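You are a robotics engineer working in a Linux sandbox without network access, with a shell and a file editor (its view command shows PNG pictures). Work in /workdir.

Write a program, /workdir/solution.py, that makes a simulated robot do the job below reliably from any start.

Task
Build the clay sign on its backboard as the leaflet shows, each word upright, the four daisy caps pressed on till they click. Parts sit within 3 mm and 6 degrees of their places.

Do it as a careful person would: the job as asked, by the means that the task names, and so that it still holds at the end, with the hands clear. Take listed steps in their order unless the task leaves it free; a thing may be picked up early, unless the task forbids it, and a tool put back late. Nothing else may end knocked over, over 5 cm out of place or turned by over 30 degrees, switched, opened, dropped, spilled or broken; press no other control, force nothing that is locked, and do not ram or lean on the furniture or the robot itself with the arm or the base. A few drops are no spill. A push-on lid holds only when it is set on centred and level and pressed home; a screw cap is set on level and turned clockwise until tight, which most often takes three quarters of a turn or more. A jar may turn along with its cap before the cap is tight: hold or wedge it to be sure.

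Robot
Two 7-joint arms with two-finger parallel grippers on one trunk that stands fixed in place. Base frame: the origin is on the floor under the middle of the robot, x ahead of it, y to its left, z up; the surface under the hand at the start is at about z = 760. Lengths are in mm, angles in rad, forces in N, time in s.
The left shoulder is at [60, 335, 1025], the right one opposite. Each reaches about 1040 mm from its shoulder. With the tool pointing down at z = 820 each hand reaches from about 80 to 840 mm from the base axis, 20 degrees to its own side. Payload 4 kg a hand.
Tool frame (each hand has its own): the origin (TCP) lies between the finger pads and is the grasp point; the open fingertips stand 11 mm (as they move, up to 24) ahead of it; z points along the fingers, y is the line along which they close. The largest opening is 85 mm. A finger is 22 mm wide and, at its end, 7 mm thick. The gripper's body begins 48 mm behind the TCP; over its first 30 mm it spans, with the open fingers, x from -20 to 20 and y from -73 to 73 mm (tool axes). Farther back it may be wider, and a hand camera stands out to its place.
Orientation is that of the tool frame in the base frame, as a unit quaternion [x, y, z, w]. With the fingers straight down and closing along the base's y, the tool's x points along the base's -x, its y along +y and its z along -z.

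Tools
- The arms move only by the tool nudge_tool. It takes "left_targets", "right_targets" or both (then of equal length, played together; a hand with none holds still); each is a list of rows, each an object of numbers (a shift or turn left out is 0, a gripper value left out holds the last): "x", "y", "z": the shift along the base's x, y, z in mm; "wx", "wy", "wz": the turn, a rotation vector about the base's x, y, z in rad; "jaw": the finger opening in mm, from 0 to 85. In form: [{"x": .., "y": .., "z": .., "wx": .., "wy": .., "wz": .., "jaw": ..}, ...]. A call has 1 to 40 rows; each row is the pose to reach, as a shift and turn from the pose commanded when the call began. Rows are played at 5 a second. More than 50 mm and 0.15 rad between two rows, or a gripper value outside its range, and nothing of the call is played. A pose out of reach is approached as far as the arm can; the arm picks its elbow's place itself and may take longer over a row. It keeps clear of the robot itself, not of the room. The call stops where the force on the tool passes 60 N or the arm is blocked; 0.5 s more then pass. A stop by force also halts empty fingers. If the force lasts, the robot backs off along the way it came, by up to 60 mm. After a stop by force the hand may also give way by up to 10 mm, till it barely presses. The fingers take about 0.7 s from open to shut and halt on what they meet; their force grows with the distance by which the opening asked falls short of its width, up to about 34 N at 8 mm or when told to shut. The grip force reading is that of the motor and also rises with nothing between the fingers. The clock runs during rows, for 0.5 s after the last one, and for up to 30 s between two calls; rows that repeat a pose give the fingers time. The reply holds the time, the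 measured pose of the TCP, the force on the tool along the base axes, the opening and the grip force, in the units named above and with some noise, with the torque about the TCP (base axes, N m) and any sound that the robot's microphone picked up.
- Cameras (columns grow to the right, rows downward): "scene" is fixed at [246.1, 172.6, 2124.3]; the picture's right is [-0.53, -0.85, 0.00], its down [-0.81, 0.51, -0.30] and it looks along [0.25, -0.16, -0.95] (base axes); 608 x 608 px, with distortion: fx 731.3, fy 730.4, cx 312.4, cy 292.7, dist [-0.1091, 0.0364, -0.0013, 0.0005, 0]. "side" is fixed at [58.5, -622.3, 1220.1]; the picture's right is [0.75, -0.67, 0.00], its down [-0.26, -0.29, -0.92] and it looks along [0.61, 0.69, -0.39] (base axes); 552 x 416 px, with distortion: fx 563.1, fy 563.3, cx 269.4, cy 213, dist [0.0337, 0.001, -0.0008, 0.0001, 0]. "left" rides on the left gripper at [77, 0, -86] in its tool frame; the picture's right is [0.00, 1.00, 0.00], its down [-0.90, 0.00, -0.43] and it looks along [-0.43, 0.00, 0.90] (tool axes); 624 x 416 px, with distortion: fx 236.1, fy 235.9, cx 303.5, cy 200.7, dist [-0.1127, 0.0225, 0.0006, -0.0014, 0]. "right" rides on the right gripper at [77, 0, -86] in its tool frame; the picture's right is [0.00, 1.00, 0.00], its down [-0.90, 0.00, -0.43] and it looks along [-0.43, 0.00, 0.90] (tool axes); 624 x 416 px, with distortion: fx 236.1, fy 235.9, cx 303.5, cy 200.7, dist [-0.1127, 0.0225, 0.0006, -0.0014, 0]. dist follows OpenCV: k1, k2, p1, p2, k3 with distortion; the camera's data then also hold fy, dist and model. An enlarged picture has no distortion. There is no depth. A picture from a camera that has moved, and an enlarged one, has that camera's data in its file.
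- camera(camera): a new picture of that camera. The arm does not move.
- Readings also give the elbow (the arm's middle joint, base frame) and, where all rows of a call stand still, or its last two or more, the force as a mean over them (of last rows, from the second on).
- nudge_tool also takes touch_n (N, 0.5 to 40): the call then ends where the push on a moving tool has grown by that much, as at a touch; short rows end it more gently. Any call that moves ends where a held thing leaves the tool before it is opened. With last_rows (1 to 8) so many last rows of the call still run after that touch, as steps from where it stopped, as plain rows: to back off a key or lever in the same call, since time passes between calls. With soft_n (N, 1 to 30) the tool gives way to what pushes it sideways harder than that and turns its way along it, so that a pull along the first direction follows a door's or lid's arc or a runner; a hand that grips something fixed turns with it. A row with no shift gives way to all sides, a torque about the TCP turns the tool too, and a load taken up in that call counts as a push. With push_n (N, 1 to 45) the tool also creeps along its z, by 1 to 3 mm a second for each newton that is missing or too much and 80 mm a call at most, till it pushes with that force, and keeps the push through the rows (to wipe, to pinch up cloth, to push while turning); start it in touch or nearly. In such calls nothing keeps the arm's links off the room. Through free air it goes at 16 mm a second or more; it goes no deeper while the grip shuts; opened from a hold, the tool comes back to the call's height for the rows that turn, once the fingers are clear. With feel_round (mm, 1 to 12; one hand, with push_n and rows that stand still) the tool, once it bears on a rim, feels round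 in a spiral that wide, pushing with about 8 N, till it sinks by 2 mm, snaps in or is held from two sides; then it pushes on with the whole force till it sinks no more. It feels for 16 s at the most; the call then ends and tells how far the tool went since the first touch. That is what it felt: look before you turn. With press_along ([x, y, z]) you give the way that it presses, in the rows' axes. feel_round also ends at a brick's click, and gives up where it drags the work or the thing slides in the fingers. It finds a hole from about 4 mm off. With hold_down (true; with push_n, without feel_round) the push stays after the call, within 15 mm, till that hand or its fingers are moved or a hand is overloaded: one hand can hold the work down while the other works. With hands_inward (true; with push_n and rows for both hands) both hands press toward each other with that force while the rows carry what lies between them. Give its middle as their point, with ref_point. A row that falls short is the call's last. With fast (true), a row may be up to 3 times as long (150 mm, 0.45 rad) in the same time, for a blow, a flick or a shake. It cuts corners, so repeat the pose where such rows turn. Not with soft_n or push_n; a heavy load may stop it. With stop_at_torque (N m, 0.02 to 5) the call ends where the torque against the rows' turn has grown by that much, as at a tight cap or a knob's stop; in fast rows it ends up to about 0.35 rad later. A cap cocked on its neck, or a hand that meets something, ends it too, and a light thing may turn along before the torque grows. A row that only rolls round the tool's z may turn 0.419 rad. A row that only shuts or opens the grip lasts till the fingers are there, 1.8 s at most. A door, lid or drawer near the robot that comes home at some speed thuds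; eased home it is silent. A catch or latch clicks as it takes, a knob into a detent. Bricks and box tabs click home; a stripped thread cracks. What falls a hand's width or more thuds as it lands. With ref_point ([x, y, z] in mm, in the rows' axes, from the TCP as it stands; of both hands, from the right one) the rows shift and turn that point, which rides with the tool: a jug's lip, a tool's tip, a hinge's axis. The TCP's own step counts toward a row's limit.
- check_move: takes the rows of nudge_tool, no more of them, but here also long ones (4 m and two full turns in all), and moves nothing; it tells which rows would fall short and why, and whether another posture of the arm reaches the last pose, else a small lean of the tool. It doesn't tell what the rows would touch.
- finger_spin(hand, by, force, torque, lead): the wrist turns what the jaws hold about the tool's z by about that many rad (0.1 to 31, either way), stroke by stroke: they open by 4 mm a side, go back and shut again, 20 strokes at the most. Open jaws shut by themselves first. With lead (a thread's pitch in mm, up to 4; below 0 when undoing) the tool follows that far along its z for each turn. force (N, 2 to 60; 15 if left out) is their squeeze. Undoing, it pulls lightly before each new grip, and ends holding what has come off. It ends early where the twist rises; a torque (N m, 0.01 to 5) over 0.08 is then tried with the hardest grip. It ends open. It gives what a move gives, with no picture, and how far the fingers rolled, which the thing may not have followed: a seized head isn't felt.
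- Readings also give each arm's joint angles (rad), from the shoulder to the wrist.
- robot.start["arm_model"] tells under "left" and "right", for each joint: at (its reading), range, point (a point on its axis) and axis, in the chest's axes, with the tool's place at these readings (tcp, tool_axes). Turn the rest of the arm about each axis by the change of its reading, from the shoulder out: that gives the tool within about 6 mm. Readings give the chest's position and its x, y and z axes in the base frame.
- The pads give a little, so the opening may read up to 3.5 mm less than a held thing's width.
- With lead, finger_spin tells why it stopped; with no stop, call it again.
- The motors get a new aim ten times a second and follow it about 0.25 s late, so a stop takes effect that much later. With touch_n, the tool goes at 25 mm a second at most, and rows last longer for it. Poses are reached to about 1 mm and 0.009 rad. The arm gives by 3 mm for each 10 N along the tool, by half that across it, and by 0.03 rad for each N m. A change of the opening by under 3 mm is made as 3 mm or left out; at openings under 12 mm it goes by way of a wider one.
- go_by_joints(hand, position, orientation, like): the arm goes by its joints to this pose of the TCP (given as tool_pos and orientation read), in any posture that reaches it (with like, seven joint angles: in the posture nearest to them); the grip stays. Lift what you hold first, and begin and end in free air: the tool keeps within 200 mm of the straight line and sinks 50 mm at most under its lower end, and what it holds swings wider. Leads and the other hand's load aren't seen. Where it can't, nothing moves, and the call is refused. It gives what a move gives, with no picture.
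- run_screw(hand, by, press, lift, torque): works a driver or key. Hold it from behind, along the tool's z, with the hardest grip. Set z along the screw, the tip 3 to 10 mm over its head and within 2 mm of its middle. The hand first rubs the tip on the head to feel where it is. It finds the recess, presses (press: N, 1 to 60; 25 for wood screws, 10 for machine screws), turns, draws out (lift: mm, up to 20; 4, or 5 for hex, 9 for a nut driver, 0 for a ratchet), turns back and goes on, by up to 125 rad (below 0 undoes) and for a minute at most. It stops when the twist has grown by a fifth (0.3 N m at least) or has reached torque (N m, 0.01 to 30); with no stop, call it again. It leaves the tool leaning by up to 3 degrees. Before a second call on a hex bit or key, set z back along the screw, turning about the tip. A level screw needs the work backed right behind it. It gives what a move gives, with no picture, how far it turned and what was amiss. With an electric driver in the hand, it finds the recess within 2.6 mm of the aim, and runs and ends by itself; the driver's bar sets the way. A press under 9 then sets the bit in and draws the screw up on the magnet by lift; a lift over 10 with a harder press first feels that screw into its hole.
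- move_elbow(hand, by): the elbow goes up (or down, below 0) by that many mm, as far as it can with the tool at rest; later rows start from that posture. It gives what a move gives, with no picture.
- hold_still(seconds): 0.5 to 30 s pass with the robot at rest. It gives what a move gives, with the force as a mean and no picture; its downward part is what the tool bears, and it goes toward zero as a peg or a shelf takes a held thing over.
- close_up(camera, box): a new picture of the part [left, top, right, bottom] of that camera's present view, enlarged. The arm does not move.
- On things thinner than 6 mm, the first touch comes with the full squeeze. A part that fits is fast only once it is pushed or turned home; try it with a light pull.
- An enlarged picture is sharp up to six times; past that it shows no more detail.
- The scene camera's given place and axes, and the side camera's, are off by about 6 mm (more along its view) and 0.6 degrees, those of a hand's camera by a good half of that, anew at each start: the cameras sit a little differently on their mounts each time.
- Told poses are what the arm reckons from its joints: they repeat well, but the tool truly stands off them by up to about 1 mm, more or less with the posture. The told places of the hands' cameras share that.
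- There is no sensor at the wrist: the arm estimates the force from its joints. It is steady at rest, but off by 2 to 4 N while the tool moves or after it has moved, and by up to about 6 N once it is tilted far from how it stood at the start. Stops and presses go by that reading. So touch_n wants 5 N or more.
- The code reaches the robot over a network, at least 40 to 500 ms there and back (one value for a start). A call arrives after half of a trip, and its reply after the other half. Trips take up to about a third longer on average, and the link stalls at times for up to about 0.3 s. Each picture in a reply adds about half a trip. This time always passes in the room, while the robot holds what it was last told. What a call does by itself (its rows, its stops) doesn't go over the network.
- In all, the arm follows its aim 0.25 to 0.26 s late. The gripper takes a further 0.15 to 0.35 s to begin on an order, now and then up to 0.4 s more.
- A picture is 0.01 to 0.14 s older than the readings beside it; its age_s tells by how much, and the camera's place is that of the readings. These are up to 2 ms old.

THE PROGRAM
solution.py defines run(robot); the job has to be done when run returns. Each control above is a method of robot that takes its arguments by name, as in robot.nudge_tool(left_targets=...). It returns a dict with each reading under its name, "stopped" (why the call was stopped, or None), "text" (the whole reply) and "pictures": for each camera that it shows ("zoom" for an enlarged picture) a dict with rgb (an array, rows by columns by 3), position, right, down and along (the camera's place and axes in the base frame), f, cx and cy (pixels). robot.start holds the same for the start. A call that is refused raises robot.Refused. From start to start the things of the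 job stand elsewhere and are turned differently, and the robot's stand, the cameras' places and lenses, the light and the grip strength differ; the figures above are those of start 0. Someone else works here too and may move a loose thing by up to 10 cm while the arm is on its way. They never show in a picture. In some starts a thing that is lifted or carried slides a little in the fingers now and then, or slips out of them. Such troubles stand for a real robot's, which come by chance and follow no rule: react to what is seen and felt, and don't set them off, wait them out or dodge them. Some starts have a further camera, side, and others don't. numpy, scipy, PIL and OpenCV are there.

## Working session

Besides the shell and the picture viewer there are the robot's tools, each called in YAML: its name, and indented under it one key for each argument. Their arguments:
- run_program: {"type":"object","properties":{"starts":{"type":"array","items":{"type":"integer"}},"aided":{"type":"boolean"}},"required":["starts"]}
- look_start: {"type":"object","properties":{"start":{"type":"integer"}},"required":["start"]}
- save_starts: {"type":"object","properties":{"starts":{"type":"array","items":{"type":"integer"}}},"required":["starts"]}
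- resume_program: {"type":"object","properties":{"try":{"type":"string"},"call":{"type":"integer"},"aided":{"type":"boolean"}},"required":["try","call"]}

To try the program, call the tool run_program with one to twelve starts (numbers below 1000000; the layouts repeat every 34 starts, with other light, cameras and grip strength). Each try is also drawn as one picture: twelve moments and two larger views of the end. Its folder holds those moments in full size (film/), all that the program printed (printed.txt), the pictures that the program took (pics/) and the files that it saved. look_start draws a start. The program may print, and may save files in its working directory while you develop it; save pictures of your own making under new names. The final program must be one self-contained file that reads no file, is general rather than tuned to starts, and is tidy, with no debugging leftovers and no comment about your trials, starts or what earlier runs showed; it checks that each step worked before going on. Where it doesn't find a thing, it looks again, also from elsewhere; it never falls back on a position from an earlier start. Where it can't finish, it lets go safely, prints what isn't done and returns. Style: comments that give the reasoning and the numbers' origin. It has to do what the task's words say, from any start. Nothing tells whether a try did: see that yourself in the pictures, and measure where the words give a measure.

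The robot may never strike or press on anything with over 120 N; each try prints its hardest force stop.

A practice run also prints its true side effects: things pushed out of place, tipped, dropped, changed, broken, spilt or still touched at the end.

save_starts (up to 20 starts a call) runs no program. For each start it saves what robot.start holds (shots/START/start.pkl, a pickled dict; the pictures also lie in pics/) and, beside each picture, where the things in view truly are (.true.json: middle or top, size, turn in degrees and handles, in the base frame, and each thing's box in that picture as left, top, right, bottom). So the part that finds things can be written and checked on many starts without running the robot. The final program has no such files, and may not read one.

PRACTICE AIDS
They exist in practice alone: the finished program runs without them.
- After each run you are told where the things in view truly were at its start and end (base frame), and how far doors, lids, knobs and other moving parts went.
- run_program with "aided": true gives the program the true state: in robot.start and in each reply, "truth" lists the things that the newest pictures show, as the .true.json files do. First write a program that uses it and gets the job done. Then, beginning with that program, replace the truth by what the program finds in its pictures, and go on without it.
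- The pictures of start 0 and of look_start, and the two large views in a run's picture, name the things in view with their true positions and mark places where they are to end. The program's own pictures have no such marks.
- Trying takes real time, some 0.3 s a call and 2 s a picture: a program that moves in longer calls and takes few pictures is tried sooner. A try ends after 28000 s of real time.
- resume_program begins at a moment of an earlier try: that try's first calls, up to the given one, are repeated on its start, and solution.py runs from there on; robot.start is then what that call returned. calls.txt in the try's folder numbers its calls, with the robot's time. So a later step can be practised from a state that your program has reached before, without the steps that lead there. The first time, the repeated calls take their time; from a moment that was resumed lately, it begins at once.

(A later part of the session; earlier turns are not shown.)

```bash
cd /workdir; cat dev/p0_head.py dev/p1_geom.py dev/p2_models.py dev/p3_grip.py
```

```text
"""Builds the clay sign: frame strips onto their pins, word tiles into the frame, caps on top.

Every part is found with the hand cameras by fitting its edges in several pictures.  A part
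that lies on its side or upside down, or out of reach of the hand that can reach its place,
is first turned or moved on the work board.  Each part is measured again in the fingers just
above its place, set down by touch, and looked at before the next one is fetched.

Lengths are in mm and angles in rad.  Poses are 4 x 4 matrices in the base frame unless a
name says otherwise.
"""
import functools
import itertools

import cv2
import numpy as np
from scipy.spatial.transform import Rotation


# ---------------------------------------------------------------------------------------------
# Poses and solids
# ---------------------------------------------------------------------------------------------

X, Y, Z = np.eye(3)
DEG = np.pi / 180


def unit(v):
    return v / np.maximum(np.linalg.norm(v, axis=-1, keepdims=True), 1e-9)


def turn(rotation_vector):
    return cv2.Rodrigues(np.asarray(rotation_vector, float))[0]


def turn_of(rotation):
    return Rotation.from_matrix(rotation).as_rotvec()


def angle_between(a, b):
    return np.arccos(np.clip(unit(a) @ unit(b), -1, 1))


def turn_onto(a, b):
    """The smallest rotation that takes direction a to direction b."""
    axis = np.cross(a, b)
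    if np.linalg.norm(axis) < 1e-9:
        axis = np.cross(a, X if abs(a[0]) < 0.9 else Y)
    return turn(unit(axis) * angle_between(a, b))


def pose(position=(0, 0, 0), rotation=np.eye(3)):
    matrix = np.eye(4)
    matrix[:3, :3], matrix[:3, 3] = rotation, position
    return matrix


def inverse(matrix):
    return pose(-matrix[:3, :3].T @ matrix[:3, 3], matrix[:3, :3].T)


def apply(matrix, points):
    return np.asarray(points, float) @ matrix[:3, :3].T + matrix[:3, 3]


def shifted(matrix, shift):
    return pose(matrix[:3, 3] + shift, matrix[:3, :3])


def twisted(matrix, twist):
    """The pose shifted by twist[:3] and turned about its own origin by twist[3:]."""
    return pose(matrix[:3, 3] + twist[:3], turn(twist[3:]) @ matrix[:3, :3])


def twist_between(a, b):
    return np.r_[b[:3, 3] - a[:3, 3], turn_of(b[:3, :3] @ a[:3, :3].T)]


def wrap(angle):
    return (angle + np.pi) % (2 * np.pi) - np.pi


class Solid:
    """A box, or a cylinder about its z, for clearance and line-of-sight tests."""

    def __init__(self, place, half, is_round=False):
        self.place, self.half, self.is_round = place, np.asarray(half, float), is_round

    @classmethod
    def between(cls, corner, opposite):
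        corner, opposite = np.asarray(corner, float), np.asarray(opposite, float)
        return cls(pose((corner + opposite) / 2), np.abs(opposite - corner) / 2)

    def moved(self, by):
        return Solid(by @ self.place, self.half, self.is_round)

    def local(self, points):
        return (points - self.place[:3, 3]) @ self.place[:3, :3]

    def distance(self, points):
        """Signed distance of points from the surface, below zero inside."""
        local = self.local(points)
        out = np.abs(local) - self.half
        if self.is_round:
            radial = np.hypot(local[..., 0], local[..., 1]) - self.half[0]
            out = np.stack([radial, out[..., 2]], -1)
        return np.linalg.norm(np.maximum(out, 0), axis=-1) + np.minimum(out.max(-1), 0)

    def hides(self, eye, points, margin=0.0):
        """Which of the points the solid, taken as a box, hides from the eye."""
        start = self.local(eye)
        ray = self.local(points) - start
        ray = np.where(np.abs(ray) < 1e-9, 1e-9, ray)
        low, high = (-self.half - margin - start) / ray, (self.half + margin - start) / ray
        enter, leave = np.minimum(low, high).max(-1), np.maximum(low, high).min(-1)
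        return (enter < leave) & (leave > 0) & (enter < 1)

    def surface(self, step):
        """Points on the surface, about step apart."""
        ticks = [np.linspace(-h, h, max(2, int(np.ceil(2 * h / step)) + 1)) for h in self.half]
        grid = np.stack(np.meshgrid(*ticks, indexing='ij'), -1).reshape(-1, 3)
        grid = grid[(np.abs(grid) > self.half - 1e-6).any(1)]
        if self.is_round:
            radius = np.maximum(np.hypot(grid[:, 0], grid[:, 1]), 1e-9)
            grid[:, :2] *= (np.abs(grid[:, :2]).max(1) / radius)[:, None]
        return apply(self.place, grid)


# ---------------------------------------------------------------------------------------------
# The things of the job.  Their sizes were measured in close-up pictures.
# ---------------------------------------------------------------------------------------------

# A picture is turned into four channels that hardly depend on exposure: log brightness, red
# over green, green over blue, and blue over red.  A cue weighs them so that the result rises
# on crossing an edge outward; a fifth entry of 1 accepts a step either way.
OFF_RED = (0, -3, 0, 0, 0)
OFF_DARK = (0.7, 0, 0, 0, 0)
OFF_GREY = (0.7, 0, 1.5, 0, 0)  # darker, but not yellow
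OFF_WHITE = (-1, 0, 0, 0, 0)
OFF_YELLOW = (0, 0, -2, 0, 0)
ONTO_MAT = (0.3, 0, 0, 4, 0)
OFF_MAT = (0, 0, 0, -3, 0)
CREASE = (1.3, 0, 0, 0, 1)
ANY_STEP = (1, 2, 2, 2, 1)


def edges(points, tangents, outward, cue):
    """Edge samples as rows of point, tangent, outward direction and cue."""
    rows = np.empty((len(points), 14))
    rows[:, :3], rows[:, 3:6], rows[:, 6:9], rows[:, 9:] = points, tangents, outward, cue
    return rows


def spaced(length, step):
    """Offsets from the middle of a length, about step apart and clear of its ends."""
    count = max(1, int(round(length / step)))
    return ((np.arange(count) + 0.5) / count - 0.5) * length


def spokes(count):
    angles = np.arange(count) * 2 * np.pi / count
    return np.c_[np.cos(angles), np.sin(angles), np.zeros(count)]


def dot(a, b):
    return (a * b).sum(-1)


def cross(a, b):
    """np.cross for the inner loops, where its overhead would dominate."""
    return a[..., [1, 2, 0]] * b[..., [2, 0, 1]] - a[..., [2, 0, 1]] * b[..., [1, 2, 0]]


class BoxEdges:
    """The twelve rounded edges of a box, as an eye sees them."""

    def __init__(self, half, rounding, step, centre=(0, 0, 0)):
        self.rounding = rounding
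        inner, axes, rows = np.asarray(half) - rounding, np.eye(3), []
        for k, sign_a, sign_b in itertools.product(range(3), (-1, 1), (-1, 1)):
            a, b = (k + 1) % 3, (k + 2) % 3
            for offset in spaced(2 * inner[k], min(step, inner[k] / 2)):
                point = (axes[k] * offset + axes[a] * sign_a * inner[a]
                         + axes[b] * sign_b * inner[b])
                rows.append([point + centre, axes[k], axes[a] * sign_a, axes[b] * sign_b])
        self.points, self.tangents, self.face_a, self.face_b = np.moveaxis(np.array(rows), 1, 0)

    def seen(self, eye, outline_cue, crease_cue=None):
        sight = unit(eye - self.points)
        facing_a, facing_b = dot(sight, self.face_a), dot(sight, self.face_b)
        corner = unit(self.face_a + self.face_b)
        across = unit(cross(sight, self.tangents))
        across *= np.sign(dot(across, corner))[:, None]
        rows = [edges(self.points + self.rounding * across, self.tangents, across,
                      outline_cue)[facing_a * facing_b < 0]]
        if crease_cue:
            # A face seen at a grazing angle is too narrow to tell its two edges apart.
            rows.append(edges(self.points + self.rounding * corner, self.tangents, across,
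                              crease_cue)[np.minimum(facing_a, facing_b) > 0.2])
        return np.vstack(rows)


def circle(centre, radius, cue, count):
    """Samples of a circle that lies square to z."""
    out = spokes(count)
    return edges(np.asarray(centre) + radius * out, cross(Z, out), out, cue)


class Turned:
    """The outline of a convex body turned about z, from its (radius, height) corners upward."""

    def __init__(self, profile, cue, count, step):
        profile = np.array(profile, float)
        run = np.diff(profile, axis=0)
        normals = np.vstack([(0, -1), unit(run[:, ::-1] * (1, -1)), (0, 1)])
        normals = normals[:, None, :1] * spokes(count) + normals[:, None, 1:] * Z
        self.below, self.above = normals[:-1].reshape(-1, 3), normals[1:].reshape(-1, 3)
        self.rims = np.vstack([circle(height * Z, radius, cue, count)
                               for radius, height in profile])
        self.rims[:, 6:9] = unit(self.below + self.above)
        self.cue, self.radius = cue, profile[:, 0].max()
        low, high = profile[profile[:, 0] == self.radius, 1]
        self.axis = np.outer(spaced(high - low, step) + (low + high) / 2, Z)

    def seen(self, eye):
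        sight = eye - self.rims[:, :3]
        rows = [self.rims[dot(sight, self.below) * dot(sight, self.above) < 0]]
        if abs(unit(eye)[2]) < 0.97:
            flank = unit(cross(Z, eye))
            rows += [edges(self.axis + self.radius * side, Z, side, self.cue)
                     for side in (flank, -flank)]
        return np.vstack(rows)


class Strip:
    """A frame strip: x along it, z along its two through-holes.  Either face may be up."""
    WIDTH, THICKNESS, HOLE_RADIUS = 14.0, 9.0, 3.0

    def __init__(self, name, length, hole_offset, step):
        self.name, self.hole_offset = name, hole_offset
        self.half = np.array([length, self.WIDTH, self.THICKNESS]) / 2
        self.solid = Solid(pose(), self.half)
        self.symmetries = [pose()] + [pose(rotation=turn(axis * np.pi)) for axis in (X, Y, Z)]
        self.box = BoxEdges(self.half, 0.3, step)
        self.holes = {face: np.vstack([circle((end * hole_offset, 0, face * self.half[2]),
                                              self.HOLE_RADIUS, OFF_DARK, 12)
                                       for end in (-1, 1)]) for face in (-1, 1)}

    def seen(self, eye):
        rows = [self.box.seen(eye, OFF_RED, CREASE)]
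        for face, holes in self.holes.items():
            rows.append(holes[unit(eye - holes[:, :3])[:, 2] * face > 0.3])
        return np.vstack(rows)


class Tile:
    """A word tile: x to the word's right, y to its top, strokes raised on the z face."""
    # The strokes of one tree character, in units of half its width and height.
    TREE = np.array([[(0, 0.98), (0, -0.98)], [(-0.92, 0.385), (0.92, 0.445)],
                     [(-0.07, 0.3), (-0.41, -0.26)], [(-0.41, -0.26), (-0.92, -0.66)],
                     [(0.07, 0.3), (0.41, -0.26)], [(0.41, -0.26), (0.92, -0.66)]])
    SIDE, THICKNESS, RELIEF = 55.2, 16.0, 1.8

    def __init__(self, name, stroke_radius, trees):
        """trees: middle and half sizes (x, y, width, height) of each tree in the word."""
        self.name, self.stroke_radius = name, stroke_radius
        self.half = np.array([self.SIDE, self.SIDE, self.THICKNESS]) / 2
        self.solid = Solid(pose(Z * self.RELIEF / 2), self.half + Z * self.RELIEF / 2)
        self.symmetries = [pose()]
        self.box = BoxEdges(self.half, 0.7, 5)
        self.strokes = np.vstack([self.TREE * tree[2:] + tree[:2] for tree in trees])
        rows = []
        for index, (start, end) in enumerate(self.strokes):
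            along = np.r_[unit(end - start), 0]
            others = np.delete(self.strokes, index, 0)
            for offset, side in itertools.product(spaced(np.linalg.norm(end - start), 4), (-1, 1)):
                point = np.r_[(start + end) / 2, self.half[2]] + along * offset
                out = side * cross(Z, along)
                # Where strokes meet there is no edge.
                if self.stroke_distance(point[:2] + out[:2] * stroke_radius,
                                        others) > stroke_radius + 0.8:
                    rows.append([point, along, out])
        self.points, self.tangents, self.outward = np.moveaxis(np.array(rows), 1, 0)

    @staticmethod
    def stroke_distance(points, strokes):
        start, run = strokes[:, 0], strokes[:, 1] - strokes[:, 0]
        offset = points[..., None, :] - start
        share = np.clip(dot(offset, run) / dot(run, run), 0, 1)
        return np.linalg.norm(offset - share[..., None] * run, axis=-1).min(-1)

    def seen(self, eye):
        sight = unit(eye - self.points)
        across = unit(cross(sight, self.tangents))
        across *= np.sign(dot(across, self.outward))[:, None]
        # A stroke is a half-sunk rod: its near edge is the line where it meets the tile.
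        across = np.where(across[:, 2:] < 0, self.outward, across)
        strokes = edges(self.points + self.stroke_radius * across, self.tangents, across, OFF_DARK)
        return np.vstack([self.box.seen(eye, ANY_STEP, CREASE), strokes[sight[:, 2] > 0.4]])


class Cap:
    """A daisy cap: z along its bore, toward the daisy; the origin is its body's middle."""
    name = 'daisy cap'
    RADIUS, BODY, RELIEF, CHAMFER = 9.05, 11.3, 1.7, 1.2
    PETALS = (7.2, 7.5)  # the radius and height of the ring of petals, where it stands out most
    EYE_RADIUS, EYE_HEIGHT, BORE_RADIUS, BORE_DEPTH = 2.9, 7.8, 2.7, 0.3

    def __init__(self):
        self.half = np.array([self.RADIUS, self.RADIUS, self.BODY / 2])
        self.solid = Solid(pose(Z * self.RELIEF / 2), self.half + Z * self.RELIEF / 2, True)
        self.symmetries = [pose(rotation=turn(Z * yaw * DEG)) for yaw in range(0, 360, 15)]
        top, face = self.half[2], self.RADIUS - self.CHAMFER
        self.outline = Turned([(face, -top), (self.RADIUS, self.CHAMFER - top),
                               (self.RADIUS, top), self.PETALS], OFF_WHITE, 32, 1.5)
        self.daisy_eye = circle(self.EYE_HEIGHT * Z, self.EYE_RADIUS, OFF_YELLOW, 20)
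        self.bore = circle((self.BORE_DEPTH - top) * Z, self.BORE_RADIUS, OFF_GREY, 16)
        self.rims = {1: circle(top * Z, self.RADIUS, CREASE, 32),
                     -1: circle((self.CHAMFER / 2 - top) * Z, (face + self.RADIUS) / 2, CREASE, 32)}

    def seen(self, eye):
        facing = unit(eye)[2]
        rows = [self.outline.seen(eye)]
        if facing > 0.3:
            rows.append(self.daisy_eye)
        if facing < -0.35:
            rows.append(self.bore)
        if abs(facing) > 0.2:
            rim = self.rims[np.sign(facing)]
            rows.append(rim[dot(unit(eye - rim[:, :3]), rim[:, 6:9]) > 0.2])
        return np.vstack(rows)


class Backboard:
    """The sign's frame: origin in the middle of its face, y toward the hangers, z up."""
    half = np.array([127.7, 55.9, 6.0])
    HANGER_X, HANGER_SIDE = 80.0, 18.0
    PITCH, ROW, SHORT_ROW = 71.5, 36.0, 17.0
    PIN_RADIUS, PIN_CHAMFER, TALL_PIN, SHORT_PIN = 2.1, 0.8, 17.1, 8.3

    def __init__(self):
        self.box = BoxEdges(self.half, 1.0, 8, -self.half[2] * Z)
        self.columns = self.PITCH * np.array([-1.5, -0.5, 0.5, 1.5])
        self.pins = [(x, y * self.ROW, self.TALL_PIN) for x in self.columns[[0, 3]]
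                     for y in (-1, 1)]
        self.pins += [(x, y * self.SHORT_ROW, self.SHORT_PIN) for x in self.columns
                      for y in (-1, 1)]
        self.pin_outlines = {height: Turned([(self.PIN_RADIUS, 0),
                                             (self.PIN_RADIUS, height - self.PIN_CHAMFER)],
                                            OFF_YELLOW, 12, 3)
                             for height in (self.TALL_PIN, self.SHORT_PIN)}
        self.hangers = [Solid(pose((x, self.half[1] + self.HANGER_SIDE / 2, -10.5)),
                              (self.HANGER_SIDE / 2 + 1,) * 2 + (1.5,))
                        for x in (-self.HANGER_X, self.HANGER_X)]
        self.solids = [Solid(pose(-self.half[2] * Z), self.half)] + self.hangers + [
            Solid(pose((x, y, height / 2)), (self.PIN_RADIUS,) * 2 + (height / 2,), True)
            for x, y, height in self.pins]

    def seen(self, eye):
        outline = self.box.seen(eye, ONTO_MAT)
        at_hanger = (outline[:, 1] > 0) & (np.abs(np.abs(outline[:, 0]) - self.HANGER_X) < 12)
        rows = [outline[~at_hanger]]
        for x, y, height in self.pins:
            rows.append(self.pin_outlines[height].seen(eye - (x, y, 0)))
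            rows[-1][:, :2] += x, y
        return np.vstack(rows)


class Mat:
    """The work board: origin in the middle of its face, x along its length."""
    half = np.array([300.0, 150.0, 4.5])
    RIM = 4.5  # the bare wood that shows round the blue-grey cover

    def __init__(self):
        self.solid = Solid(pose(-self.half[2] * Z), self.half)
        rows = []
        for k, sign in itertools.product((0, 1), (-1, 1)):
            along, out = np.eye(3)[k], sign * np.eye(3)[1 - k]
            line = np.outer(spaced(2 * self.half[k] - 20, 10), along)
            rows.append(edges(line + out * (self.half[1 - k] - self.RIM), along, out, OFF_MAT))
        self.cover = np.vstack(rows)

    def seen(self, eye):
        return self.cover


class Leaflet:
    """The standing leaflet: origin in the middle of its foot, y away from the reader."""
    WIDTH, HEIGHT, LEAN = 420.0, 297.0, 27 * DEG

    def __init__(self):
        lean = turn(-X * self.LEAN)
        self.face = lean @ -Y
        self.solid = Solid(pose(lean @ (0, 20, self.HEIGHT / 2), lean),
                           (self.WIDTH / 2, 20, self.HEIGHT / 2))
        up = lean @ Z
        # The card is thick, so its white face ends about 4 mm above the table.
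        rows = [edges(np.outer(spaced(self.WIDTH, 10), X) + 4 * up, X, -up, OFF_WHITE)]
        rows += [edges(np.outer(spaced(120, 10) + 60, up) + side * self.WIDTH / 2, up, side,
                       OFF_WHITE) for side in (-X, X)]
        self.border = np.vstack(rows)

    def seen(self, eye):
        return self.border


MAT, BACKBOARD, LEAFLET, CAP = Mat(), Backboard(), Leaflet(), Cap()
LONG_STRIP = Strip('long frame strip', 228.6, 1.5 * Backboard.PITCH, 7)
SHORT_STRIP = Strip('short frame strip', 55.8, Backboard.SHORT_ROW, 3.5)
# In the leaflet's order, which is also left to right: one tree, two trees, three trees.
TILES = [Tile('one-tree tile', 1.8, [(0, 0, 22, 22)]),
         Tile('two-tree tile', 1.35, [(-11.5, 0, 10.9, 22), (11.5, 0, 10.9, 22)]),
         Tile('three-tree tile', 1.2, [(0, 11.5, 15.3, 10.8), (-11.5, -11.5, 10.9, 10.8),
                                       (11.5, -11.5, 10.9, 10.8)])]


# ---------------------------------------------------------------------------------------------
# The gripper's shape, in the tool frame
# ---------------------------------------------------------------------------------------------

PAD_HALF_WIDTH, PAD_THICKNESS, WIDEST = 11.0, 7.5, 85.0
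FINGERS_DOWN = np.diag([-1.0, 1.0, -1.0])


def fingertip(gap):
    """How far the fingertips stand ahead of the TCP: they swing on a 57 mm link.

    The constants come from touching a flat top at openings from 0 to 85 mm.
    """
    return np.sqrt(57.15 ** 2 - ((gap - 12) / 2) ** 2) - 32.8


def finger_solids(gap, opened=None):
    """Pad, pad's back and knuckle of both fingers; with opened, all they sweep in opening."""
    tip, inner, outer = fingertip(gap), gap / 2, max(gap, opened or 0) / 2 + PAD_THICKNESS
    return [Solid.between((-width, side * inner, tip - back), (width, side * reach, tip - front))
            for width, reach, front, back in ((PAD_HALF_WIDTH, outer, 0, 38),
                                              (8, outer + 6, 6.5, 38), (14, outer + 20, 36, 62))
            for side in (-1, 1)]


LINKS = Solid.between((-20, -73, -78), (20, 73, -44))
PALM = Solid.between((-38, -65, -145), (38, 65, -78))
HAND_CAMERA = Solid.between((38, -26, -128), (103, 26, -68))
WRIST = Solid(pose((0, 0, -250)), (60, 60, 105), True)

HAND_POINTS = np.vstack([solid.surface(18) for solid in (LINKS, PALM, HAND_CAMERA)]
                        + [WRIST.surface(40)])


@functools.lru_cache(maxsize=None)
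def gripper_points(gap, opened=None):
    """Points on the gripper's outside, close enough near the tips that no pin slips between."""
    solids = finger_solids(gap, opened)
    pads = np.vstack([solid.surface(2.8) for solid in solids[:2]])
    return np.vstack([pads[pads[:, 2] > fingertip(gap) - 14], HAND_POINTS]
                     + [solid.surface(8) for solid in solids])


def clearance(points, solids, enough=15.0):
    """The least distance from the points to the solids, counted up to enough."""
    least = enough
    low, high = points.min(0), points.max(0)
    for solid in solids:
        extent = np.abs(solid.place[:3, :3]) @ solid.half + least
        centre = solid.place[:3, 3]
        if (centre - extent < high).all() and (centre + extent > low).all():
            near = points[points[:, 2] < centre[2] + extent[2]]
            if len(near):
                least = min(least, solid.distance(near).min())
    return least
```

```bash
cd /workdir; cat dev/p4_vision.py dev/p5_scene.py
```

```text
# ---------------------------------------------------------------------------------------------
# Pictures, and fitting a thing's edges to them
# ---------------------------------------------------------------------------------------------

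class View:
    """A picture with its camera's place.  tool and gap tell where the own fingers are in it."""

    def __init__(self, picture, tool, gap, correction=np.eye(4)):
        self.told = pose(picture['position'], Rotation.from_matrix(
            np.c_[picture['right'], picture['down'], picture['along']]).as_matrix())
        self.camera = self.told @ correction
        self.focal = np.array([picture['f'], picture.get('fy', picture['f'])])
        self.centre = np.array([picture['cx'], picture['cy']])
        self.distortion = picture.get('dist')
        self.rgb = cv2.GaussianBlur(np.asarray(picture['rgb'], np.float32), (0, 0), 0.6)
        self.size = np.array(self.rgb.shape[1::-1])
        self.tool = tool
        self.cover = None  # the channels of the work board's cover in this picture
        self.gripper = [solid.moved(tool) for solid in finger_solids(gap) + [LINKS]]
        red, green, blue = np.moveaxis(self.rgb, 2, 0)
        # The added constants keep the grain of dark areas from looking like colour.
        self.channels = np.dstack([np.log((red + green + blue) / 3 + 15),
                                   (red - green) / (red + green + 25),
                                   (green - blue) / (green + blue + 25),
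                                   (blue - red) / (blue + red + 25)])

    @property
    def eye(self):
        return self.camera[:3, 3]

    def project(self, points):
        local = (points - self.eye) @ self.camera[:3, :3]
        flat = local[..., :2] / np.maximum(local[..., 2:], 1e-3)
        if self.distortion is not None:
            square = dot(flat, flat)[..., None]
            flat = flat * (1 + self.distortion[0] * square + self.distortion[1] * square ** 2)
        return flat * self.focal + self.centre

    def ray(self, pixel):
        """The line of sight through a pixel of an undistorted picture."""
        return unit(self.camera[:3, :3] @ np.r_[(pixel - self.centre) / self.focal, 1])

    def shows(self, points, hidden_by=(), margin=0.7):
        pixels = self.project(points)
        shown = ((pixels > 2) & (pixels < self.size - 3)).all(-1)
        for solid in itertools.chain(self.gripper, hidden_by):
            shown &= ~solid.hides(self.eye, points, margin)
        return shown

    def sample(self, image, points):
        """The image's values where a 2-D array of points appears."""
        pixels = np.clip(self.project(points), -1e4, 1e4).astype(np.float32)
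        return cv2.remap(image, pixels, None, cv2.INTER_LINEAR, borderMode=cv2.BORDER_REPLICATE)


FULL_CONTRAST = 0.12  # a step in a cue that counts as a sure edge; grain stays under a third


def match_edges(model, place, view, reach, hidden_by):
    """Looks across each visible edge sample, up to reach, for the step that its cue describes.

    Returns the samples, the directions searched, the offsets found, how sure each is (0 to 1),
    and the size of a pixel at each sample.
    """
    rows = model.seen((view.eye - place[:3, 3]) @ place[:3, :3])
    points = apply(place, rows[:, :3])
    shown = view.shows(points, hidden_by)
    rows, points = rows[shown], points[shown]
    if not len(rows):
        return points, points, np.zeros(0), np.zeros(0), np.zeros(0)
    sight = points - view.eye
    across = unit(cross(sight, rows[:, 3:6] @ place[:3, :3].T))
    across *= np.sign(dot(across, rows[:, 6:9] @ place[:3, :3].T))[:, None]
    pixel = (sight @ view.camera[:3, 2]) / view.focal[0]
    step = max(reach / 10, 0.8 * float(np.median(pixel)))
    count = int(np.ceil(reach / step)) + 2
    offsets = np.arange(-count, count + 1) * step
    profile = view.sample(view.channels, points[:, None] + across[:, None] * offsets[:, None])
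    change = (profile[:, 2:] - profile[:, :-2]) * rows[:, None, 9:13]
    rise = np.where(rows[:, 13:], np.sqrt(dot(change, change)), change.sum(-1))
    middle = rise[:, 1:-1]
    peaks = np.where((middle >= rise[:, :-2]) & (middle >= rise[:, 2:]), np.maximum(middle, 0), 0)
    # A near step wins over a far one unless that is much stronger.
    best = (np.sqrt(peaks) * np.exp(-0.5 * (offsets[2:-2] / reach) ** 2)).argmax(1)
    sure = np.clip(peaks[np.arange(len(rows)), best] / FULL_CONTRAST, 0, 1)
    # Ratios and logarithms pull a blurred step toward its dark side, so it is pinned down
    # as the centre of the change in the plain colours.
    near = offsets[2:-2][best, None] + np.arange(-3, 4) * step
    colours = view.sample(view.rgb, points[:, None] + across[:, None] * near[..., None])
    slope = dot(np.diff(colours, axis=1), unit(colours[:, 4:5] - colours[:, 2:3]))
    weight = np.maximum(slope, 1e-3) ** 2
    found = dot(weight, near[:, 1:] - step / 2) / weight.sum(1)
    return points, across, found, sure, pixel


def edge_equations(match, reach, centre):
    """Weighted equations for a twist about centre that lays the samples on the steps found."""
    points, across, offsets, sure, pixel = match
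    # Neighbouring samples share their errors, so each counts as no better than 0.25 mm.
    weight = sure / np.hypot(0.25, pixel) / np.sqrt(1 + (offsets / (0.4 * reach)) ** 2)
    return np.c_[across, cross(points - centre, across)] * weight[:, None], offsets * weight


# Spreads (mm, rad) within which a fit may move a pose: three shifts, then three turns.
FREE = np.array([20, 20, 20, 0.7, 0.7, 0.7])
ON_ITS_LEVEL = np.array([20, 20, 0.01, 1e-4, 1e-4, 0.7])
FIXED = np.full(6, 1e-4)
# Search ranges (mm) of a fit's successive rounds.
COARSE, FINE = (4, 3, 2, 1.5, 1, 0.7), (1.5, 1, 0.7, 0.6)
# Shares of confirmed edges from which a pose is trusted, and from which no better one is sought.
SURE, CLEAR = 0.55, 0.8


def fit(model, place, views, reaches=COARSE, spread=FREE, hidden_by=(), expected=None,
        axes=np.eye(3)):
    """Refines a pose by its edges.  Returns it with the share of edges that the views confirm.

    The pose is held to the expected one, or else the given one, by spreads along the axes.
    """
    expected = place if expected is None else expected
    both = np.kron(np.eye(2), axes)
    stiffness = both @ np.diag(np.asarray(spread) ** -2.0) @ both.T
    agreement = np.zeros(1)
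    for reach in reaches:
        matches = [match_edges(model, place, view, reach, hidden_by) for view in views]
        match = [np.concatenate(column) for column in zip(*matches)]
        if len(match[0]) < 12:
            return place, 0.0
        left, right = edge_equations(match, reach, place[:3, 3])
        twist = np.linalg.solve(left.T @ left + stiffness,
                                left.T @ right + stiffness @ twist_between(place, expected))
        place = twisted(place, twist)
        points, across, offsets, sure, pixel = match
        agreement = sure * np.exp(-0.5 * (offsets / np.hypot(0.4, pixel)) ** 2)
    return place, float(agreement.mean())


def best_of(fits):
    return max(fits, key=lambda pair: pair[1])


def best_fit(model, guesses, *how, **options):
    """The best of the fits that begin at each of the guesses."""
    return best_of(fit(model, guess, *how, **options) for guess in guesses)


def calibrate(views, board, hidden_by=()):
    """Finds how the camera truly sits on the hand, from views of the backboard.

    The board's height, known by touch, and its level fix what turns about the vertical leave
    open.  Each view gets a small correction of its own for the arm's error in that posture.
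    Returns the camera's correction and the board's pose.
    """
    spread = np.r_[[20, 20, 0.1, 5e-4, 5e-4, 0.5], [4] * 3, [0.01] * 3,
                   np.tile([0.3] * 3 + [7e-4] * 3, len(views))]
    state = np.zeros(len(spread))
    for reach in (7, 6, 5, 4, 3, 2, 1.5, 1, 0.7, 0.7):
        place, correction = twisted(board, state[:6]), twisted(pose(), state[6:12])
        normal, target = np.diag(spread ** -2.0), -state / spread ** 2
        for index, view in enumerate(views):
            own = slice(12 + 6 * index, 18 + 6 * index)
            view.camera = twisted(view.told @ correction, state[own])
            match = match_edges(BACKBOARD, place, view, reach, hidden_by)
            on_board, right = edge_equations(match, reach, place[:3, 3])
            on_camera = -edge_equations(match, reach, view.eye)[0]
            left = np.zeros((len(right), len(state)))
            left[:, :6], left[:, own] = on_board, on_camera
            left[:, 6:12] = on_camera @ np.kron(np.eye(2), view.told[:3, :3])
            normal += left.T @ left
            target += left.T @ right
        state += np.linalg.solve(normal, target)
    return twisted(pose(), state[6:12]), twisted(board, state[:6])


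# ---------------------------------------------------------------------------------------------
# Finding things roughly, in pictures redrawn as seen from straight above
# ---------------------------------------------------------------------------------------------

TABLE_Z = 760.0  # given by the task; touches correct it

# Colour casts differ between cameras, but a surface's channels less those of the work board's
# cover hardly do.  The colours below are such differences.
WOOD_COLOUR = np.array([0.09, 0.02, -0.11])


def level_grid(low, high, z, step):
    """Points of a level rectangle; rows run along the base's y, columns along its x."""
    x, y = np.meshgrid(np.arange(low[0], high[0], step), np.arange(low[1], high[1], step))
    return np.dstack([x, y, np.full_like(x, z)])


def from_above(view, grid, hidden_by=()):
    """The view's channels at the points of a grid, and which of the points it shows.

    A point is also left out where one of the solids shows just behind it.
    """
    shown = view.shows(grid, [PALM.moved(view.tool)], margin=4)
    behind = grid[shown] + 30 * unit(grid[shown] - view.eye)
    shown[shown] = ~np.any([np.zeros(len(behind), bool)]
                           + [solid.hides(view.eye, behind, 1.5) for solid in hidden_by], 0)
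    return view.sample(view.channels, grid), shown


def ramp(values, low, high):
    return np.clip((values - low) / (high - low), 0, 1)


def cover_colour(view, grid, percentile):
    """The channels of the work board's cover: the grid's bluest area, past the percentile."""
    channels, shown = from_above(view, grid)
    if shown.sum() < 30:
        return None
    blueness = cv2.blur(channels[..., 3], (5, 5))
    bluest = shown & (blueness >= np.percentile(blueness[shown], percentile))
    return np.median(channels[bluest], axis=0)


def like_cover(relative, step):
    return ramp(np.linalg.norm(relative[..., 1:], axis=-1), 0.09, 0.04)


def like_wood(relative, step):
    return (ramp(np.linalg.norm(relative[..., 1:] - WOOD_COLOUR, axis=-1), 0.09, 0.05)
            * ramp(relative[..., 0], 0.3, 0.15))


def like_paper(relative, step):
    return ramp(relative[..., 0], 0.1, 0.3) * ramp(relative[..., 2], 0.09, 0.05)


def like_terracotta(relative, step):
    return ramp(relative[..., 1], 0.19, 0.26)


def like_white_spot(relative, step):
    """Bright, colourless, richer in blue than the surroundings, and no wider than a cap."""
    blue = np.float32(relative[..., 0] - relative[..., 2] + relative[..., 3] / 2)
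    window = np.ones((int(26 / step) | 1,) * 2, np.uint8)
    ground = cv2.morphologyEx(cv2.medianBlur(blue, 3), cv2.MORPH_OPEN, window)
    return (ramp(blue - ground, 0.2, 0.4) * ramp(relative[..., 0], 0, 0.25)
            * ramp(np.abs(relative[..., 1] - 0.06), 0.12, 0.07))


def like_stroke(relative, step):
    """A thin dark line on a ground that is brighter than the cover."""
    brightness = np.float32(relative[..., 0])
    ground = cv2.morphologyEx(brightness, cv2.MORPH_CLOSE, np.ones((int(7 / step) | 1,) * 2))
    return ramp(ground - brightness, 0.1, 0.3) * ramp(ground, -0.2, 0)


def rectangle(half, band, open_top=False):
    """A pattern: where a rectangle's colour should be, and the band where it should not."""
    def masks(u, v):
        out = np.maximum(np.abs(u) - half[0], np.abs(v) - half[1])
        return out < 0, (out > band / 4) & (out < band) & ((v < half[1]) | (not open_top))
    return masks, np.hypot(*half[:2]) + band


def disc(radius, band):
    def masks(u, v):
        out = np.hypot(u, v) - radius
        return out < -1, (out > band / 3) & (out < band)
    return masks, radius + band


def word(tile):
    def masks(u, v):
        away = tile.stroke_distance(np.dstack([u, v]), tile.strokes) - tile.stroke_radius
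        return away < 0, (away > 1.3) & (np.maximum(np.abs(u), np.abs(v)) < tile.half[0] - 2)
    return masks, np.hypot(*tile.half[:2])


def match_pattern(views, likeness, pattern, grid, yaws, hidden_by=()):
    """For each point of the grid, how well the pattern fits there (up to 1) and at which yaw."""
    step, (masks, radius) = np.linalg.norm(grid[0, 1] - grid[0, 0]), pattern
    liking, shown = np.zeros((2,) + grid.shape[:2], np.float32)
    for view in views:
        channels, seen = from_above(view, grid, hidden_by)
        liking += seen * likeness(channels - view.cover, step)
        shown += seen
    liking, shown = liking / np.maximum(shown, 1), np.minimum(shown, 1)
    count = int(radius / step) + 1
    x, y = np.meshgrid(*[np.arange(-count, count + 1) * step] * 2)

    def under(mask):
        kernel = (mask / mask.sum()).astype(np.float32)
        return (cv2.filter2D(image, -1, kernel, borderType=cv2.BORDER_CONSTANT)
                for image in (liking, shown))

    scores = []
    for yaw in yaws:
        inside, outside = masks(x * np.cos(yaw) + y * np.sin(yaw),
                                y * np.cos(yaw) - x * np.sin(yaw))
        (found, seen), (stray, seen_round) = under(inside), under(outside)
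        # A thing may be partly hidden; a hidden surrounding counts neither for nor against it.
        scores.append(found / np.maximum(seen, 0.7)
                      - (stray + 0.15 * (1 - seen_round)) / (0.3 + 0.7 * seen_round))
    return np.max(scores, 0), np.asarray(yaws)[np.argmax(scores, 0)]


def peaks(grid, score, yaw, least, apart):
    """The score's peaks as (score, pose), best first, no two of them nearer than apart."""
    found = []
    while score.max() > least:
        spot = np.unravel_index(score.argmax(), score.shape)
        found.append((float(score[spot]), pose(grid[spot], turn(Z * yaw[spot]))))
        offset = apply(inverse(found[-1][1]), grid)[..., :2]
        score = np.where((np.abs(offset) < apart).all(-1), 0, score)
    return found


def best_match(views, likeness, pattern, grid, yaws, allowed=True):
    score, yaw = match_pattern(views, likeness, pattern, grid, yaws)
    found = peaks(grid, score * allowed, yaw, 0.25, np.inf)
    return found[0][1] if found else None


WIDE = (14, 10, 7, 5, 4)  # search ranges that allow for cameras not yet calibrated


def find_boards(views):
    """Rough poses of the work board and the backboard from wide views, or None."""
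    half_turn = np.arange(0, 180, 3) * DEG
    grid = level_grid((200, -600), (1050, 600), TABLE_Z + 2 * MAT.half[2], 4.0)
    for view in views:
        view.cover = cover_colour(view, grid, 92)
    mat = best_match(views, like_cover, rectangle(MAT.half, 22), grid, half_turn)
    if mat is None:
        return None
    mat, _ = fit(MAT, mat, views, WIDE, ON_ITS_LEVEL)
    if mat[0, 1] < 0:  # its y is to point away from the robot
        mat = mat @ pose(rotation=turn(Z * np.pi))
    on_mat = (np.abs(apply(inverse(mat), grid)[..., :2]) < MAT.half[:2]).all(-1)
    board = best_match(views, like_wood, rectangle(BACKBOARD.half, 22),
                       grid + Z * 2 * BACKBOARD.half[2], half_turn, on_mat)
    if board is None:
        return None
    return mat, with_hangers_up(views, fit(BACKBOARD, board, views, WIDE, ON_ITS_LEVEL)[0])


def with_hangers_up(views, board):
    """The backboard's pose, turned so that its y points to the brass hangers: the sign's top."""
    y = BACKBOARD.half[1] + BACKBOARD.HANGER_SIDE / 2
    evidence = 0.0
    for view, end, side in itertools.product(views, (-1, 1), (-1, 1)):
        spot = apply(board, 6 * spokes(8) + (end * BACKBOARD.HANGER_X, side * y, -9))
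        beside = apply(board, 3 * spokes(8) + (end * (BACKBOARD.HANGER_X - 25), side * y, -9))
        if view.shows(np.vstack([spot, beside])).all():
            blueness = view.sample(view.channels, np.array([beside, spot]))[..., 3].mean(1)
            evidence += side * np.clip(blueness[0] - blueness[1], 0, 0.15)
    return board if evidence >= 0 else board @ pose(rotation=turn(Z * np.pi))


def find_leaflet(views, mat):
    """The leaflet's pose, from the white band along its foot beyond the work board, or None."""
    middle, band = apply(mat, (0, MAT.half[1] + 60, -2 * MAT.half[2])), 20
    grid = level_grid(middle - 450, middle + 450, middle[2], 4.0)
    along, beyond = np.moveaxis(apply(inverse(mat), grid)[..., :2] - (0, MAT.half[1]), -1, 0)
    leaflet = best_match(views, like_paper, rectangle((LEAFLET.WIDTH / 2, band), 22, True), grid,
                         np.arctan2(mat[1, 0], mat[0, 0]) + np.arange(-16, 17, 2) * DEG,
                         (beyond > band) & (beyond < 130) & (np.abs(along) < 250))
    if leaflet is None:
        return None
    leaflet, score = fit(LEAFLET, leaflet @ pose(-Y * band), views, WIDE + COARSE, ON_ITS_LEVEL)
    return leaflet if score > 0.3 else None
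```

```bash
cd /workdir; cat dev/p6_parts.py dev/p7_arm.py
```

```text
# ---------------------------------------------------------------------------------------------
# Finding and measuring the loose parts
# ---------------------------------------------------------------------------------------------

# For each kind of part: its likeness, its pattern, the yaws to try, the grid's step, the least
# score, and the height over its ground at which it shows best.
SEARCHES = {LONG_STRIP: (like_terracotta, rectangle(LONG_STRIP.half, 14),
                         np.arange(0, 180, 3) * DEG, 3.0, 0.62, 7),
            SHORT_STRIP: (like_terracotta, rectangle(SHORT_STRIP.half, 14),
                          np.arange(0, 180, 10) * DEG, 2.0, 0.5, 7),
            CAP: (like_white_spot, disc(CAP.RADIUS, 10), [0.0], 1.3, 0.4, 7)}
SEARCHES.update({tile: (like_stroke, word(tile), np.arange(0, 360, 6) * DEG, 1.2, 0.42, 16)
                 for tile in TILES})


def spot_parts(view, model, middle, radius, hidden_by, lean=np.eye(3)):
    """Where the view shows parts of one kind round a point of their ground, as (score, pose)."""
    likeness, pattern, yaws, step, least, height = SEARCHES[model]
    reach, plane = np.full(2, radius + pattern[1]), pose(middle + Z * height, lean)
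    grid = level_grid(-reach, reach, 0, step)
    score, yaw = match_pattern([view], likeness, pattern, apply(plane, grid), yaws, hidden_by)
    score *= (np.abs(grid) < radius).all(-1)
    return [(score, plane @ place)
            for score, place in peaks(grid, score, yaw, least, model.half[:2] * 2 - 2)]


class Part:
    """A part and its pose; doubt is how far its true outline may lie outside that pose's."""

    def __init__(self, model, place, doubt):
        self.model, self.place, self.doubt = model, place, doubt

    @property
    def position(self):
        return self.place[:3, 3]

    @property
    def solid(self):
        solid = self.model.solid.moved(self.place)
        return Solid(solid.place, solid.half + self.doubt, solid.is_round)


def spot_kind(view, kind, middle, radius, hidden_by):
    """Like spot_parts, but gives (score, model, pose) and takes any tile for all three."""
    if kind not in TILES:
        return [(score, kind, place)
                for score, place in spot_parts(view, kind, middle, radius, hidden_by)]
    # Words are matched only where strokes lie thick, which saves much time.
    grid = level_grid(middle - radius, middle + radius, middle[2] + kind.THICKNESS, 1.5)
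    score, yaw = match_pattern([view], like_stroke, disc(22, 16), grid, [0.0], hidden_by)
    found = []
    for _, near in peaks(grid, score, yaw, 0.1, 40):
        ground = near[:3, 3] - Z * kind.THICKNESS
        words = [(score, tile, place) for tile in TILES
                 for score, place in spot_parts(view, tile, ground, 14, hidden_by)]
        found += sorted(words, key=lambda entry: entry[0])[-1:]
    return found


def sightings(view, kind, middle, radius, supports, hidden_by):
    """Parts of one kind as (merit, part), each slid along the line of sight onto its support."""
    found = []
    for score, model, place in spot_kind(view, kind, middle, radius, hidden_by):
        ray = unit(place[:3, 3] - view.eye)
        feet = place[:3, 3] - Z * SEARCHES[model][5] + np.outer(np.arange(-40, 40), ray / -ray[2])
        landed = np.min([solid.distance(feet) for solid in supports], 0) < 0.5
        place = pose(feet[landed.argmax()] + Z * model.half[2], place[:3, :3])
        # The steeper the view, the less an error in height shifts the place.
        found.append((score - 0.3 * ray[2], Part(model, place, 5)))
    return found


def crossing(views, points):
    """Where the lines of sight to the points come closest, held lightly to the points' mean."""
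    normal, target = 0.01 * np.eye(3), 0.01 * np.mean(points, 0)
    for view, point in zip(views, points):
        ray = unit(point - view.eye)
        across = np.eye(3) - np.outer(ray, ray)
        normal, target = normal + across, target + across @ point
    return np.linalg.solve(normal, target)


def attitudes(model):
    """First guesses at how a part may lie, as turns from lying flat at the yaw it shows."""
    if model is CAP:
        return [turn(axis * tilt * DEG) for tilt in (0, 35, 90, 145, 180)
                for axis in spokes(1 if tilt % 180 == 0 else 12 if tilt == 90 else 6)]
    if model is SHORT_STRIP:
        return [turn(Y * pitch * DEG) @ turn(X * roll * DEG)
                for pitch in (0, -15, 15) for roll in range(-60, 91, 30)]
    if model is LONG_STRIP:
        return [turn(Y * pitch * DEG) @ turn(X * roll * DEG)
                for pitch in (0, -4, 4) for roll in (0, -35, 35, 90)]
    return [np.eye(3)] + [turn(axis * 14 * DEG) for axis in spokes(6)]


def daisy_evidence(place, views):
    """Above zero if the views show the daisy's yellow eye at the pose's upper end, or show the
    lower end without it; below zero the other way round."""
    evidence = 0.0
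    for view, end in itertools.product(views, (-1, 1)):
        spot = apply(place, [radius * spokes(8) + end * height * Z
                             for radius in (0.5, 2) for height in (6, 8)])
        facing = end * unit(view.eye - place[:3, 3]) @ place[:3, 2]
        if facing > -0.2 and view.shows(spot).all():
            yellow = ramp(view.sample(view.channels, spot)[..., 2].max() - view.cover[2], 0.2, 0.35)
            evidence += end * (yellow - (1 - yellow) * ramp(facing, 0.1, 0.4))
    return evidence


def fit_any_way(model, flat, views, hidden_by):
    """Fits a part that lies in any attitude about the pose that it would have lying flat."""
    tries = [fit(model, flat @ pose(rotation=attitude), views, (4, 3, 2, 1.5), hidden_by=hidden_by)
             for attitude in attitudes(model)]
    places = [place for place, _ in sorted(tries, key=lambda pair: -pair[1])[:5]]
    if model is CAP:  # its outline is much the same either way up, so the colour decides
        places = [place if daisy_evidence(place, views) > 0
                  else place @ pose(rotation=turn(X * np.pi)) for place in places]
    elif model not in TILES:  # a strip's long edges fit as well wherever its ends are put
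        places += [places[0] @ pose(X * shift) for shift in range(-20, 21, 4)]
    return best_fit(model, places, views, (2, 1.5) + FINE, hidden_by=hidden_by)


def fit_by_sight(model, views, near, hidden_by):
    """Fits the part where the lines of sight to its look from above cross."""
    seen = []
    for view in views:
        found = spot_parts(view, model, near - Z * model.half[2], 26, hidden_by)
        if found:
            seen.append((view, min((place for _, place in found),
                                   key=lambda place: np.linalg.norm(place[:3, 3] - near))))
    if not seen:
        return None, 0.0
    centre = crossing([view for view, _ in seen], [place[:3, 3] for _, place in seen])
    if model in TILES:  # what was sighted is the word on its face
        centre = centre - Z * model.half[2]
    yaw = max(seen, key=lambda pair: unit(pair[0].eye - centre)[2])[1][:3, :3]
    place, score = fit_any_way(model, pose(centre, yaw), views, hidden_by)
    if score > CLEAR:
        return place, score
    # A wrong attitude may have won while the middle was only roughly known.
    return best_of([(place, score), fit_any_way(model, pose(place[:3, 3], yaw), views, hidden_by)])


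def leaning_guesses(tile, views, near):
    """Poses of a tile that leans against the sign or lies on it, from its word on tilted planes."""
    found = []
    for view, tilt in itertools.product(views, (0, 22, 42)):
        for lean in (turn(axis * tilt * DEG) for axis in spokes(10 if tilt else 1)):
            # A leaning tile's word stands about 10 mm higher than a flat one's.
            if unit(view.eye - near) @ lean[:, 2] > 0.6:
                found += [(score, unit(view.eye - place[:3, 3]), place @ pose(-Z * tile.half[2]))
                          for score, place in spot_parts(view, tile, near + 2 * Z, 30, (), lean)]
    # One picture leaves the depth open.
    return [shifted(place, sight * depth) for depth in range(-18, 19, 6)
            for _, sight, place in sorted(found, key=lambda entry: -entry[0])[:4]]


def measure(model, views, near, hidden_by, guesses):
    """The pose of the part that the views show about a point, and its score.

    The guesses are poses to try if its look from above leads to no clear fit.
    """
    place, score = fit_by_sight(model, views, near, hidden_by)
    if score < CLEAR:
        guesses = guesses + (leaning_guesses(model, views, near) if model in TILES else [])
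        place, score = best_of([(place, score)] + [
            fit(model, guess, views, (5,) + COARSE, hidden_by=hidden_by) for guess in guesses])
    if model is CAP and place is not None:  # its turn about the bore is free; a level y is handy
        level = unit(np.cross(Z, place[:3, 2] + 1e-6 * X))
        place[:3, :2] = np.c_[np.cross(level, place[:3, 2]), level]
    return place, score

# ---------------------------------------------------------------------------------------------
# The arms
# ---------------------------------------------------------------------------------------------

class Unfinished(Exception):
    """The job cannot be carried on; the text says why."""


class Setback(Exception):
    """A step failed in a way that a fresh look and another try may mend."""


ROW_SHIFT, ROW_TURN, MOST_ROWS = 45.0, 0.14, 40  # just under nudge_tool's limits
TOUCH = 6.0  # N; the least that stands clear of the force estimate's drift


class Arm:
    """One arm with its gripper and camera.  Both share the latest readings and sounds heard."""

    def __init__(self, robot, name, readings, sounds):
        self.robot, self.name, self.readings, self.sounds = robot, name, readings, sounds
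        self.side = 1 if name == 'left' else -1
        model = robot.start['arm_model'][name]
        shoulder, elbow, wrist = np.array(model['point'])[[1, 3, 5]]
        self.shoulder = (np.array(readings['chest position'])
                         + shoulder @ np.array(readings['chest axes']))
        self.upper_arm = np.linalg.norm(elbow - shoulder)
        self.forearm = np.linalg.norm(wrist - elbow)
        self.hand_length = np.linalg.norm(model['tcp'] - wrist)
        # The last centimetres of stretch leave the elbow too straight to steer well.
        self.reach = self.upper_arm + self.forearm - 14
        self.aim = self.tool  # rows count from the commanded pose, so that is tracked here
        self.first_view = View(robot.start['pictures'][name], self.tool, self.gap)
        self.mount = inverse(self.tool) @ self.first_view.told
        self.correction = np.eye(4)
        self.cover = None  # the work board's cover as this camera last showed it
        self.shunned = []  # poses that failed; others are preferred from then on

    @property
    def tool(self):
        rotation = Rotation.from_quat(self.readings[self.name + '_orientation']).as_matrix()
        return pose(self.readings[self.name + '_tool_pos'], rotation)

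    @property
    def gap(self):
        return self.readings[self.name + '_finger_gap']

    # -- what the joints allow

    def posture(self, tool):
        """Stretch of the arm, bend of the wrist and its roll, with the elbow straight up.

        The roll counts from where the camera faces the elbow, which is the last joint's stop.
        """
        span = tool[:3, 3] - self.hand_length * tool[:3, 2] - self.shoulder
        stretch = np.linalg.norm(span)
        along = span / stretch
        foot = (self.upper_arm ** 2 - self.forearm ** 2 + stretch ** 2) / (2 * stretch)
        rise = np.sqrt(max(self.upper_arm ** 2 - foot ** 2, 0))
        forearm = unit((stretch - foot) * along - rise * unit(Z - along * along[2]))
        x, y, z = forearm @ tool[:3, :3]
        # The elbow leans outward, which carries the stop some 30 degrees past zero.
        roll = (self.side * np.arctan2(-y, -x) + 30 * DEG) % (2 * np.pi) - 30 * DEG
        return stretch, np.arccos(np.clip(z, -1, 1)), roll

    def strain(self, tool):
        """0 for an easy pose, about 1 near a joint's limit, infinite past it."""
        stretch, bend, roll = self.posture(tool)
        if not (290 < stretch < self.reach and 0.35 < bend < 1.92 and -5 * DEG < roll < 300 * DEG):
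            return np.inf
        failures = sum(np.linalg.norm(tool[:2, 3] - failed[:2, 3]) < 20
                       and np.abs(tool[:3, :3] - failed[:3, :3]).max() < 0.2
                       for failed in self.shunned)
        return (max(0, (stretch - self.reach) / 50 + 1) ** 2 + max(0, (bend - 1.7) / 0.22) ** 2
                + max(0, 1 - roll / (30 * DEG)) ** 2 + max(0, roll / (60 * DEG) - 4) ** 2
                + 3 * failures)

    def heading(self, tool):
        """The tool's turn about the vertical, counted so that it never passes the wrist's stop,
        and its lean as a level rotation vector."""
        lean = turn_onto(-Z, tool[:3, 2])
        upright = lean.T @ tool[:3, :3] @ FINGERS_DOWN
        span = tool[:3, 3] - self.hand_length * tool[:3, 2] - self.shoulder
        near = np.arctan2(span[1], span[0]) + self.side * self.posture(tool)[2]
        return near + wrap(np.arctan2(upright[1, 0], upright[0, 0]) - near), turn_of(lean)

    # -- moving

    def note(self, reply):
        self.readings.update((key, value) for key, value in reply.items() if key != 'pictures')
        self.sounds.append(str(reply.get('heard')))
        return reply

    def play(self, poses, jaw=None, **options):
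        """Plays poses as rows.  Returns the last reply; a stop ends the list."""
        while poses:
            rows = []
            for goal in poses[:MOST_ROWS]:
                twist = twist_between(self.aim, goal)
                # A rotation vector turns over at half a turn, so a call stays short of that.
                if rows and np.linalg.norm(twist[3:]) > 2.8:
                    break
                rows.append(dict(zip(('x', 'y', 'z', 'wx', 'wy', 'wz'), map(float, twist))))
                if jaw is not None:
                    rows[-1]['jaw'] = float(np.clip(jaw, 0, WIDEST))
            reply = self.note(self.robot.nudge_tool(**{self.name + '_targets': rows}, **options))
            self.aim, poses = poses[len(rows) - 1], poses[len(rows):]
            # After a stop, a push or a row out of reach, the commanded pose is where the tool is.
            miss = twist_between(self.aim, self.tool)
            if reply['stopped'] or 'push_n' in options or np.linalg.norm(miss[:3]) > 3:
                self.aim = shifted(self.aim, miss[:3])
            if np.linalg.norm(miss[3:]) > 0.02:
                self.aim = self.tool
            if reply['stopped']:
                break
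        return reply

    def move(self, *waypoints, step=ROW_SHIFT, rest=0, **options):
        """Goes straight through the waypoints in rows of at most step, then rests some rows."""
        poses, here = [], self.aim
        for goal in waypoints:
            twist = twist_between(here, goal)
            count = max(1, int(np.ceil(max(np.linalg.norm(twist[:3]) / step,
                                           np.linalg.norm(twist[3:]) / ROW_TURN))))
            poses += [twisted(here, twist * k / count) for k in range(1, count + 1)]
            here = goal
        return self.play(poses + [here] * rest, **options)

    def lower(self, goal, slowly=10.0):
        """Goes down to a pose by touch, the last stretch slowly.  Returns the height left."""
        near = shifted(goal, slowly * Z)
        # The force estimate may jump in free air, so an early touch counts only if it comes twice.
        for _ in range(2):
            if (self.aim[2, 3] < near[2, 3] + 2
                    or not self.move(near, step=5, touch_n=TOUCH)['stopped']):
                self.move(goal, step=1.5, rest=1, touch_n=TOUCH)
            left = self.tool[2, 3] - goal[2, 3]
            NOTE('lower', self.name, 'left', left, self.readings['stopped'], self.readings[self.name + '_contact_force'], (self.tool - goal)[:2, 3])
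            if left < 2.5 or not self.readings['stopped']:
                break
        return left

    def rise(self, height):
        goal = shifted(self.aim, height * Z)
        self.move(goal, step=12)
        if self.tool[2, 3] < goal[2, 3] - 3:  # after a push the arm has first had to unbend
            self.move(goal, step=12)

    def go_upright(self, goal):
        """Goes by the joints to a pose, with the elbow up and the wrist on its usual branch."""
        span = goal[:3, 3] - self.shoulder
        like = [-self.side * np.arctan2(span[1], span[0]), 0.4, 0, 1.5, 0, 1.2,
                np.pi - self.posture(goal)[2]]
        try:
            self.note(self.robot.go_by_joints(
                hand=self.name, position=goal[:3, 3].tolist(), like=list(map(float, like)),
                orientation=Rotation.from_matrix(goal[:3, :3]).as_quat().tolist()))
        except self.robot.Refused:
            return False
        arrived = np.linalg.norm(self.tool[:3, 3] - goal[:3, 3]) < 3
        self.aim = goal if arrived else self.tool
        return arrived

    def grip(self, jaw):
        """Sets the opening and waits for the fingers, which start late and take up to 0.7 s."""
        return self.play([self.aim] * 4, jaw=jaw)

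    # -- looking

    def look_round(self):
        picture = self.robot.camera(camera=self.name)['pictures'][self.name]
        return View(picture, self.tool, self.gap, self.correction)

    def look(self, points):
        """An enlarged picture that takes in the points, as far as the camera's view does."""
        whole = self.first_view
        camera = self.tool @ self.mount @ self.correction
        local = apply(inverse(camera), points)
        # Far outside the picture the lens model folds back, so such points are drawn in first.
        local[:, :2] = np.clip(local[:, :2] / np.maximum(local[:, 2:], 1), -1.4, 1.4)
        local[:, 2] = 1
        pixels = whole.project(apply(whole.camera, local))
        low, high = np.maximum(pixels.min(0), 0), np.minimum(pixels.max(0), whole.size)
        half = np.maximum((high - low) / 2, whole.size / 12)  # sharp up to six times
        middle = np.clip((low + high) / 2, half, whole.size - half)
        box = [int(round(v)) for v in (*(middle - half), *(middle + half))]
        picture = self.robot.close_up(camera=self.name, box=box)['pictures']['zoom']
        return View(picture, self.tool, self.gap, self.correction)


def tool_pose(position, yaw, lean=(0, 0, 0)):
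    """The tool pointing down, turned by yaw from camera-toward-the-robot, then leant."""
    return pose(position, turn(lean) @ turn(Z * yaw) @ FINGERS_DOWN)
```

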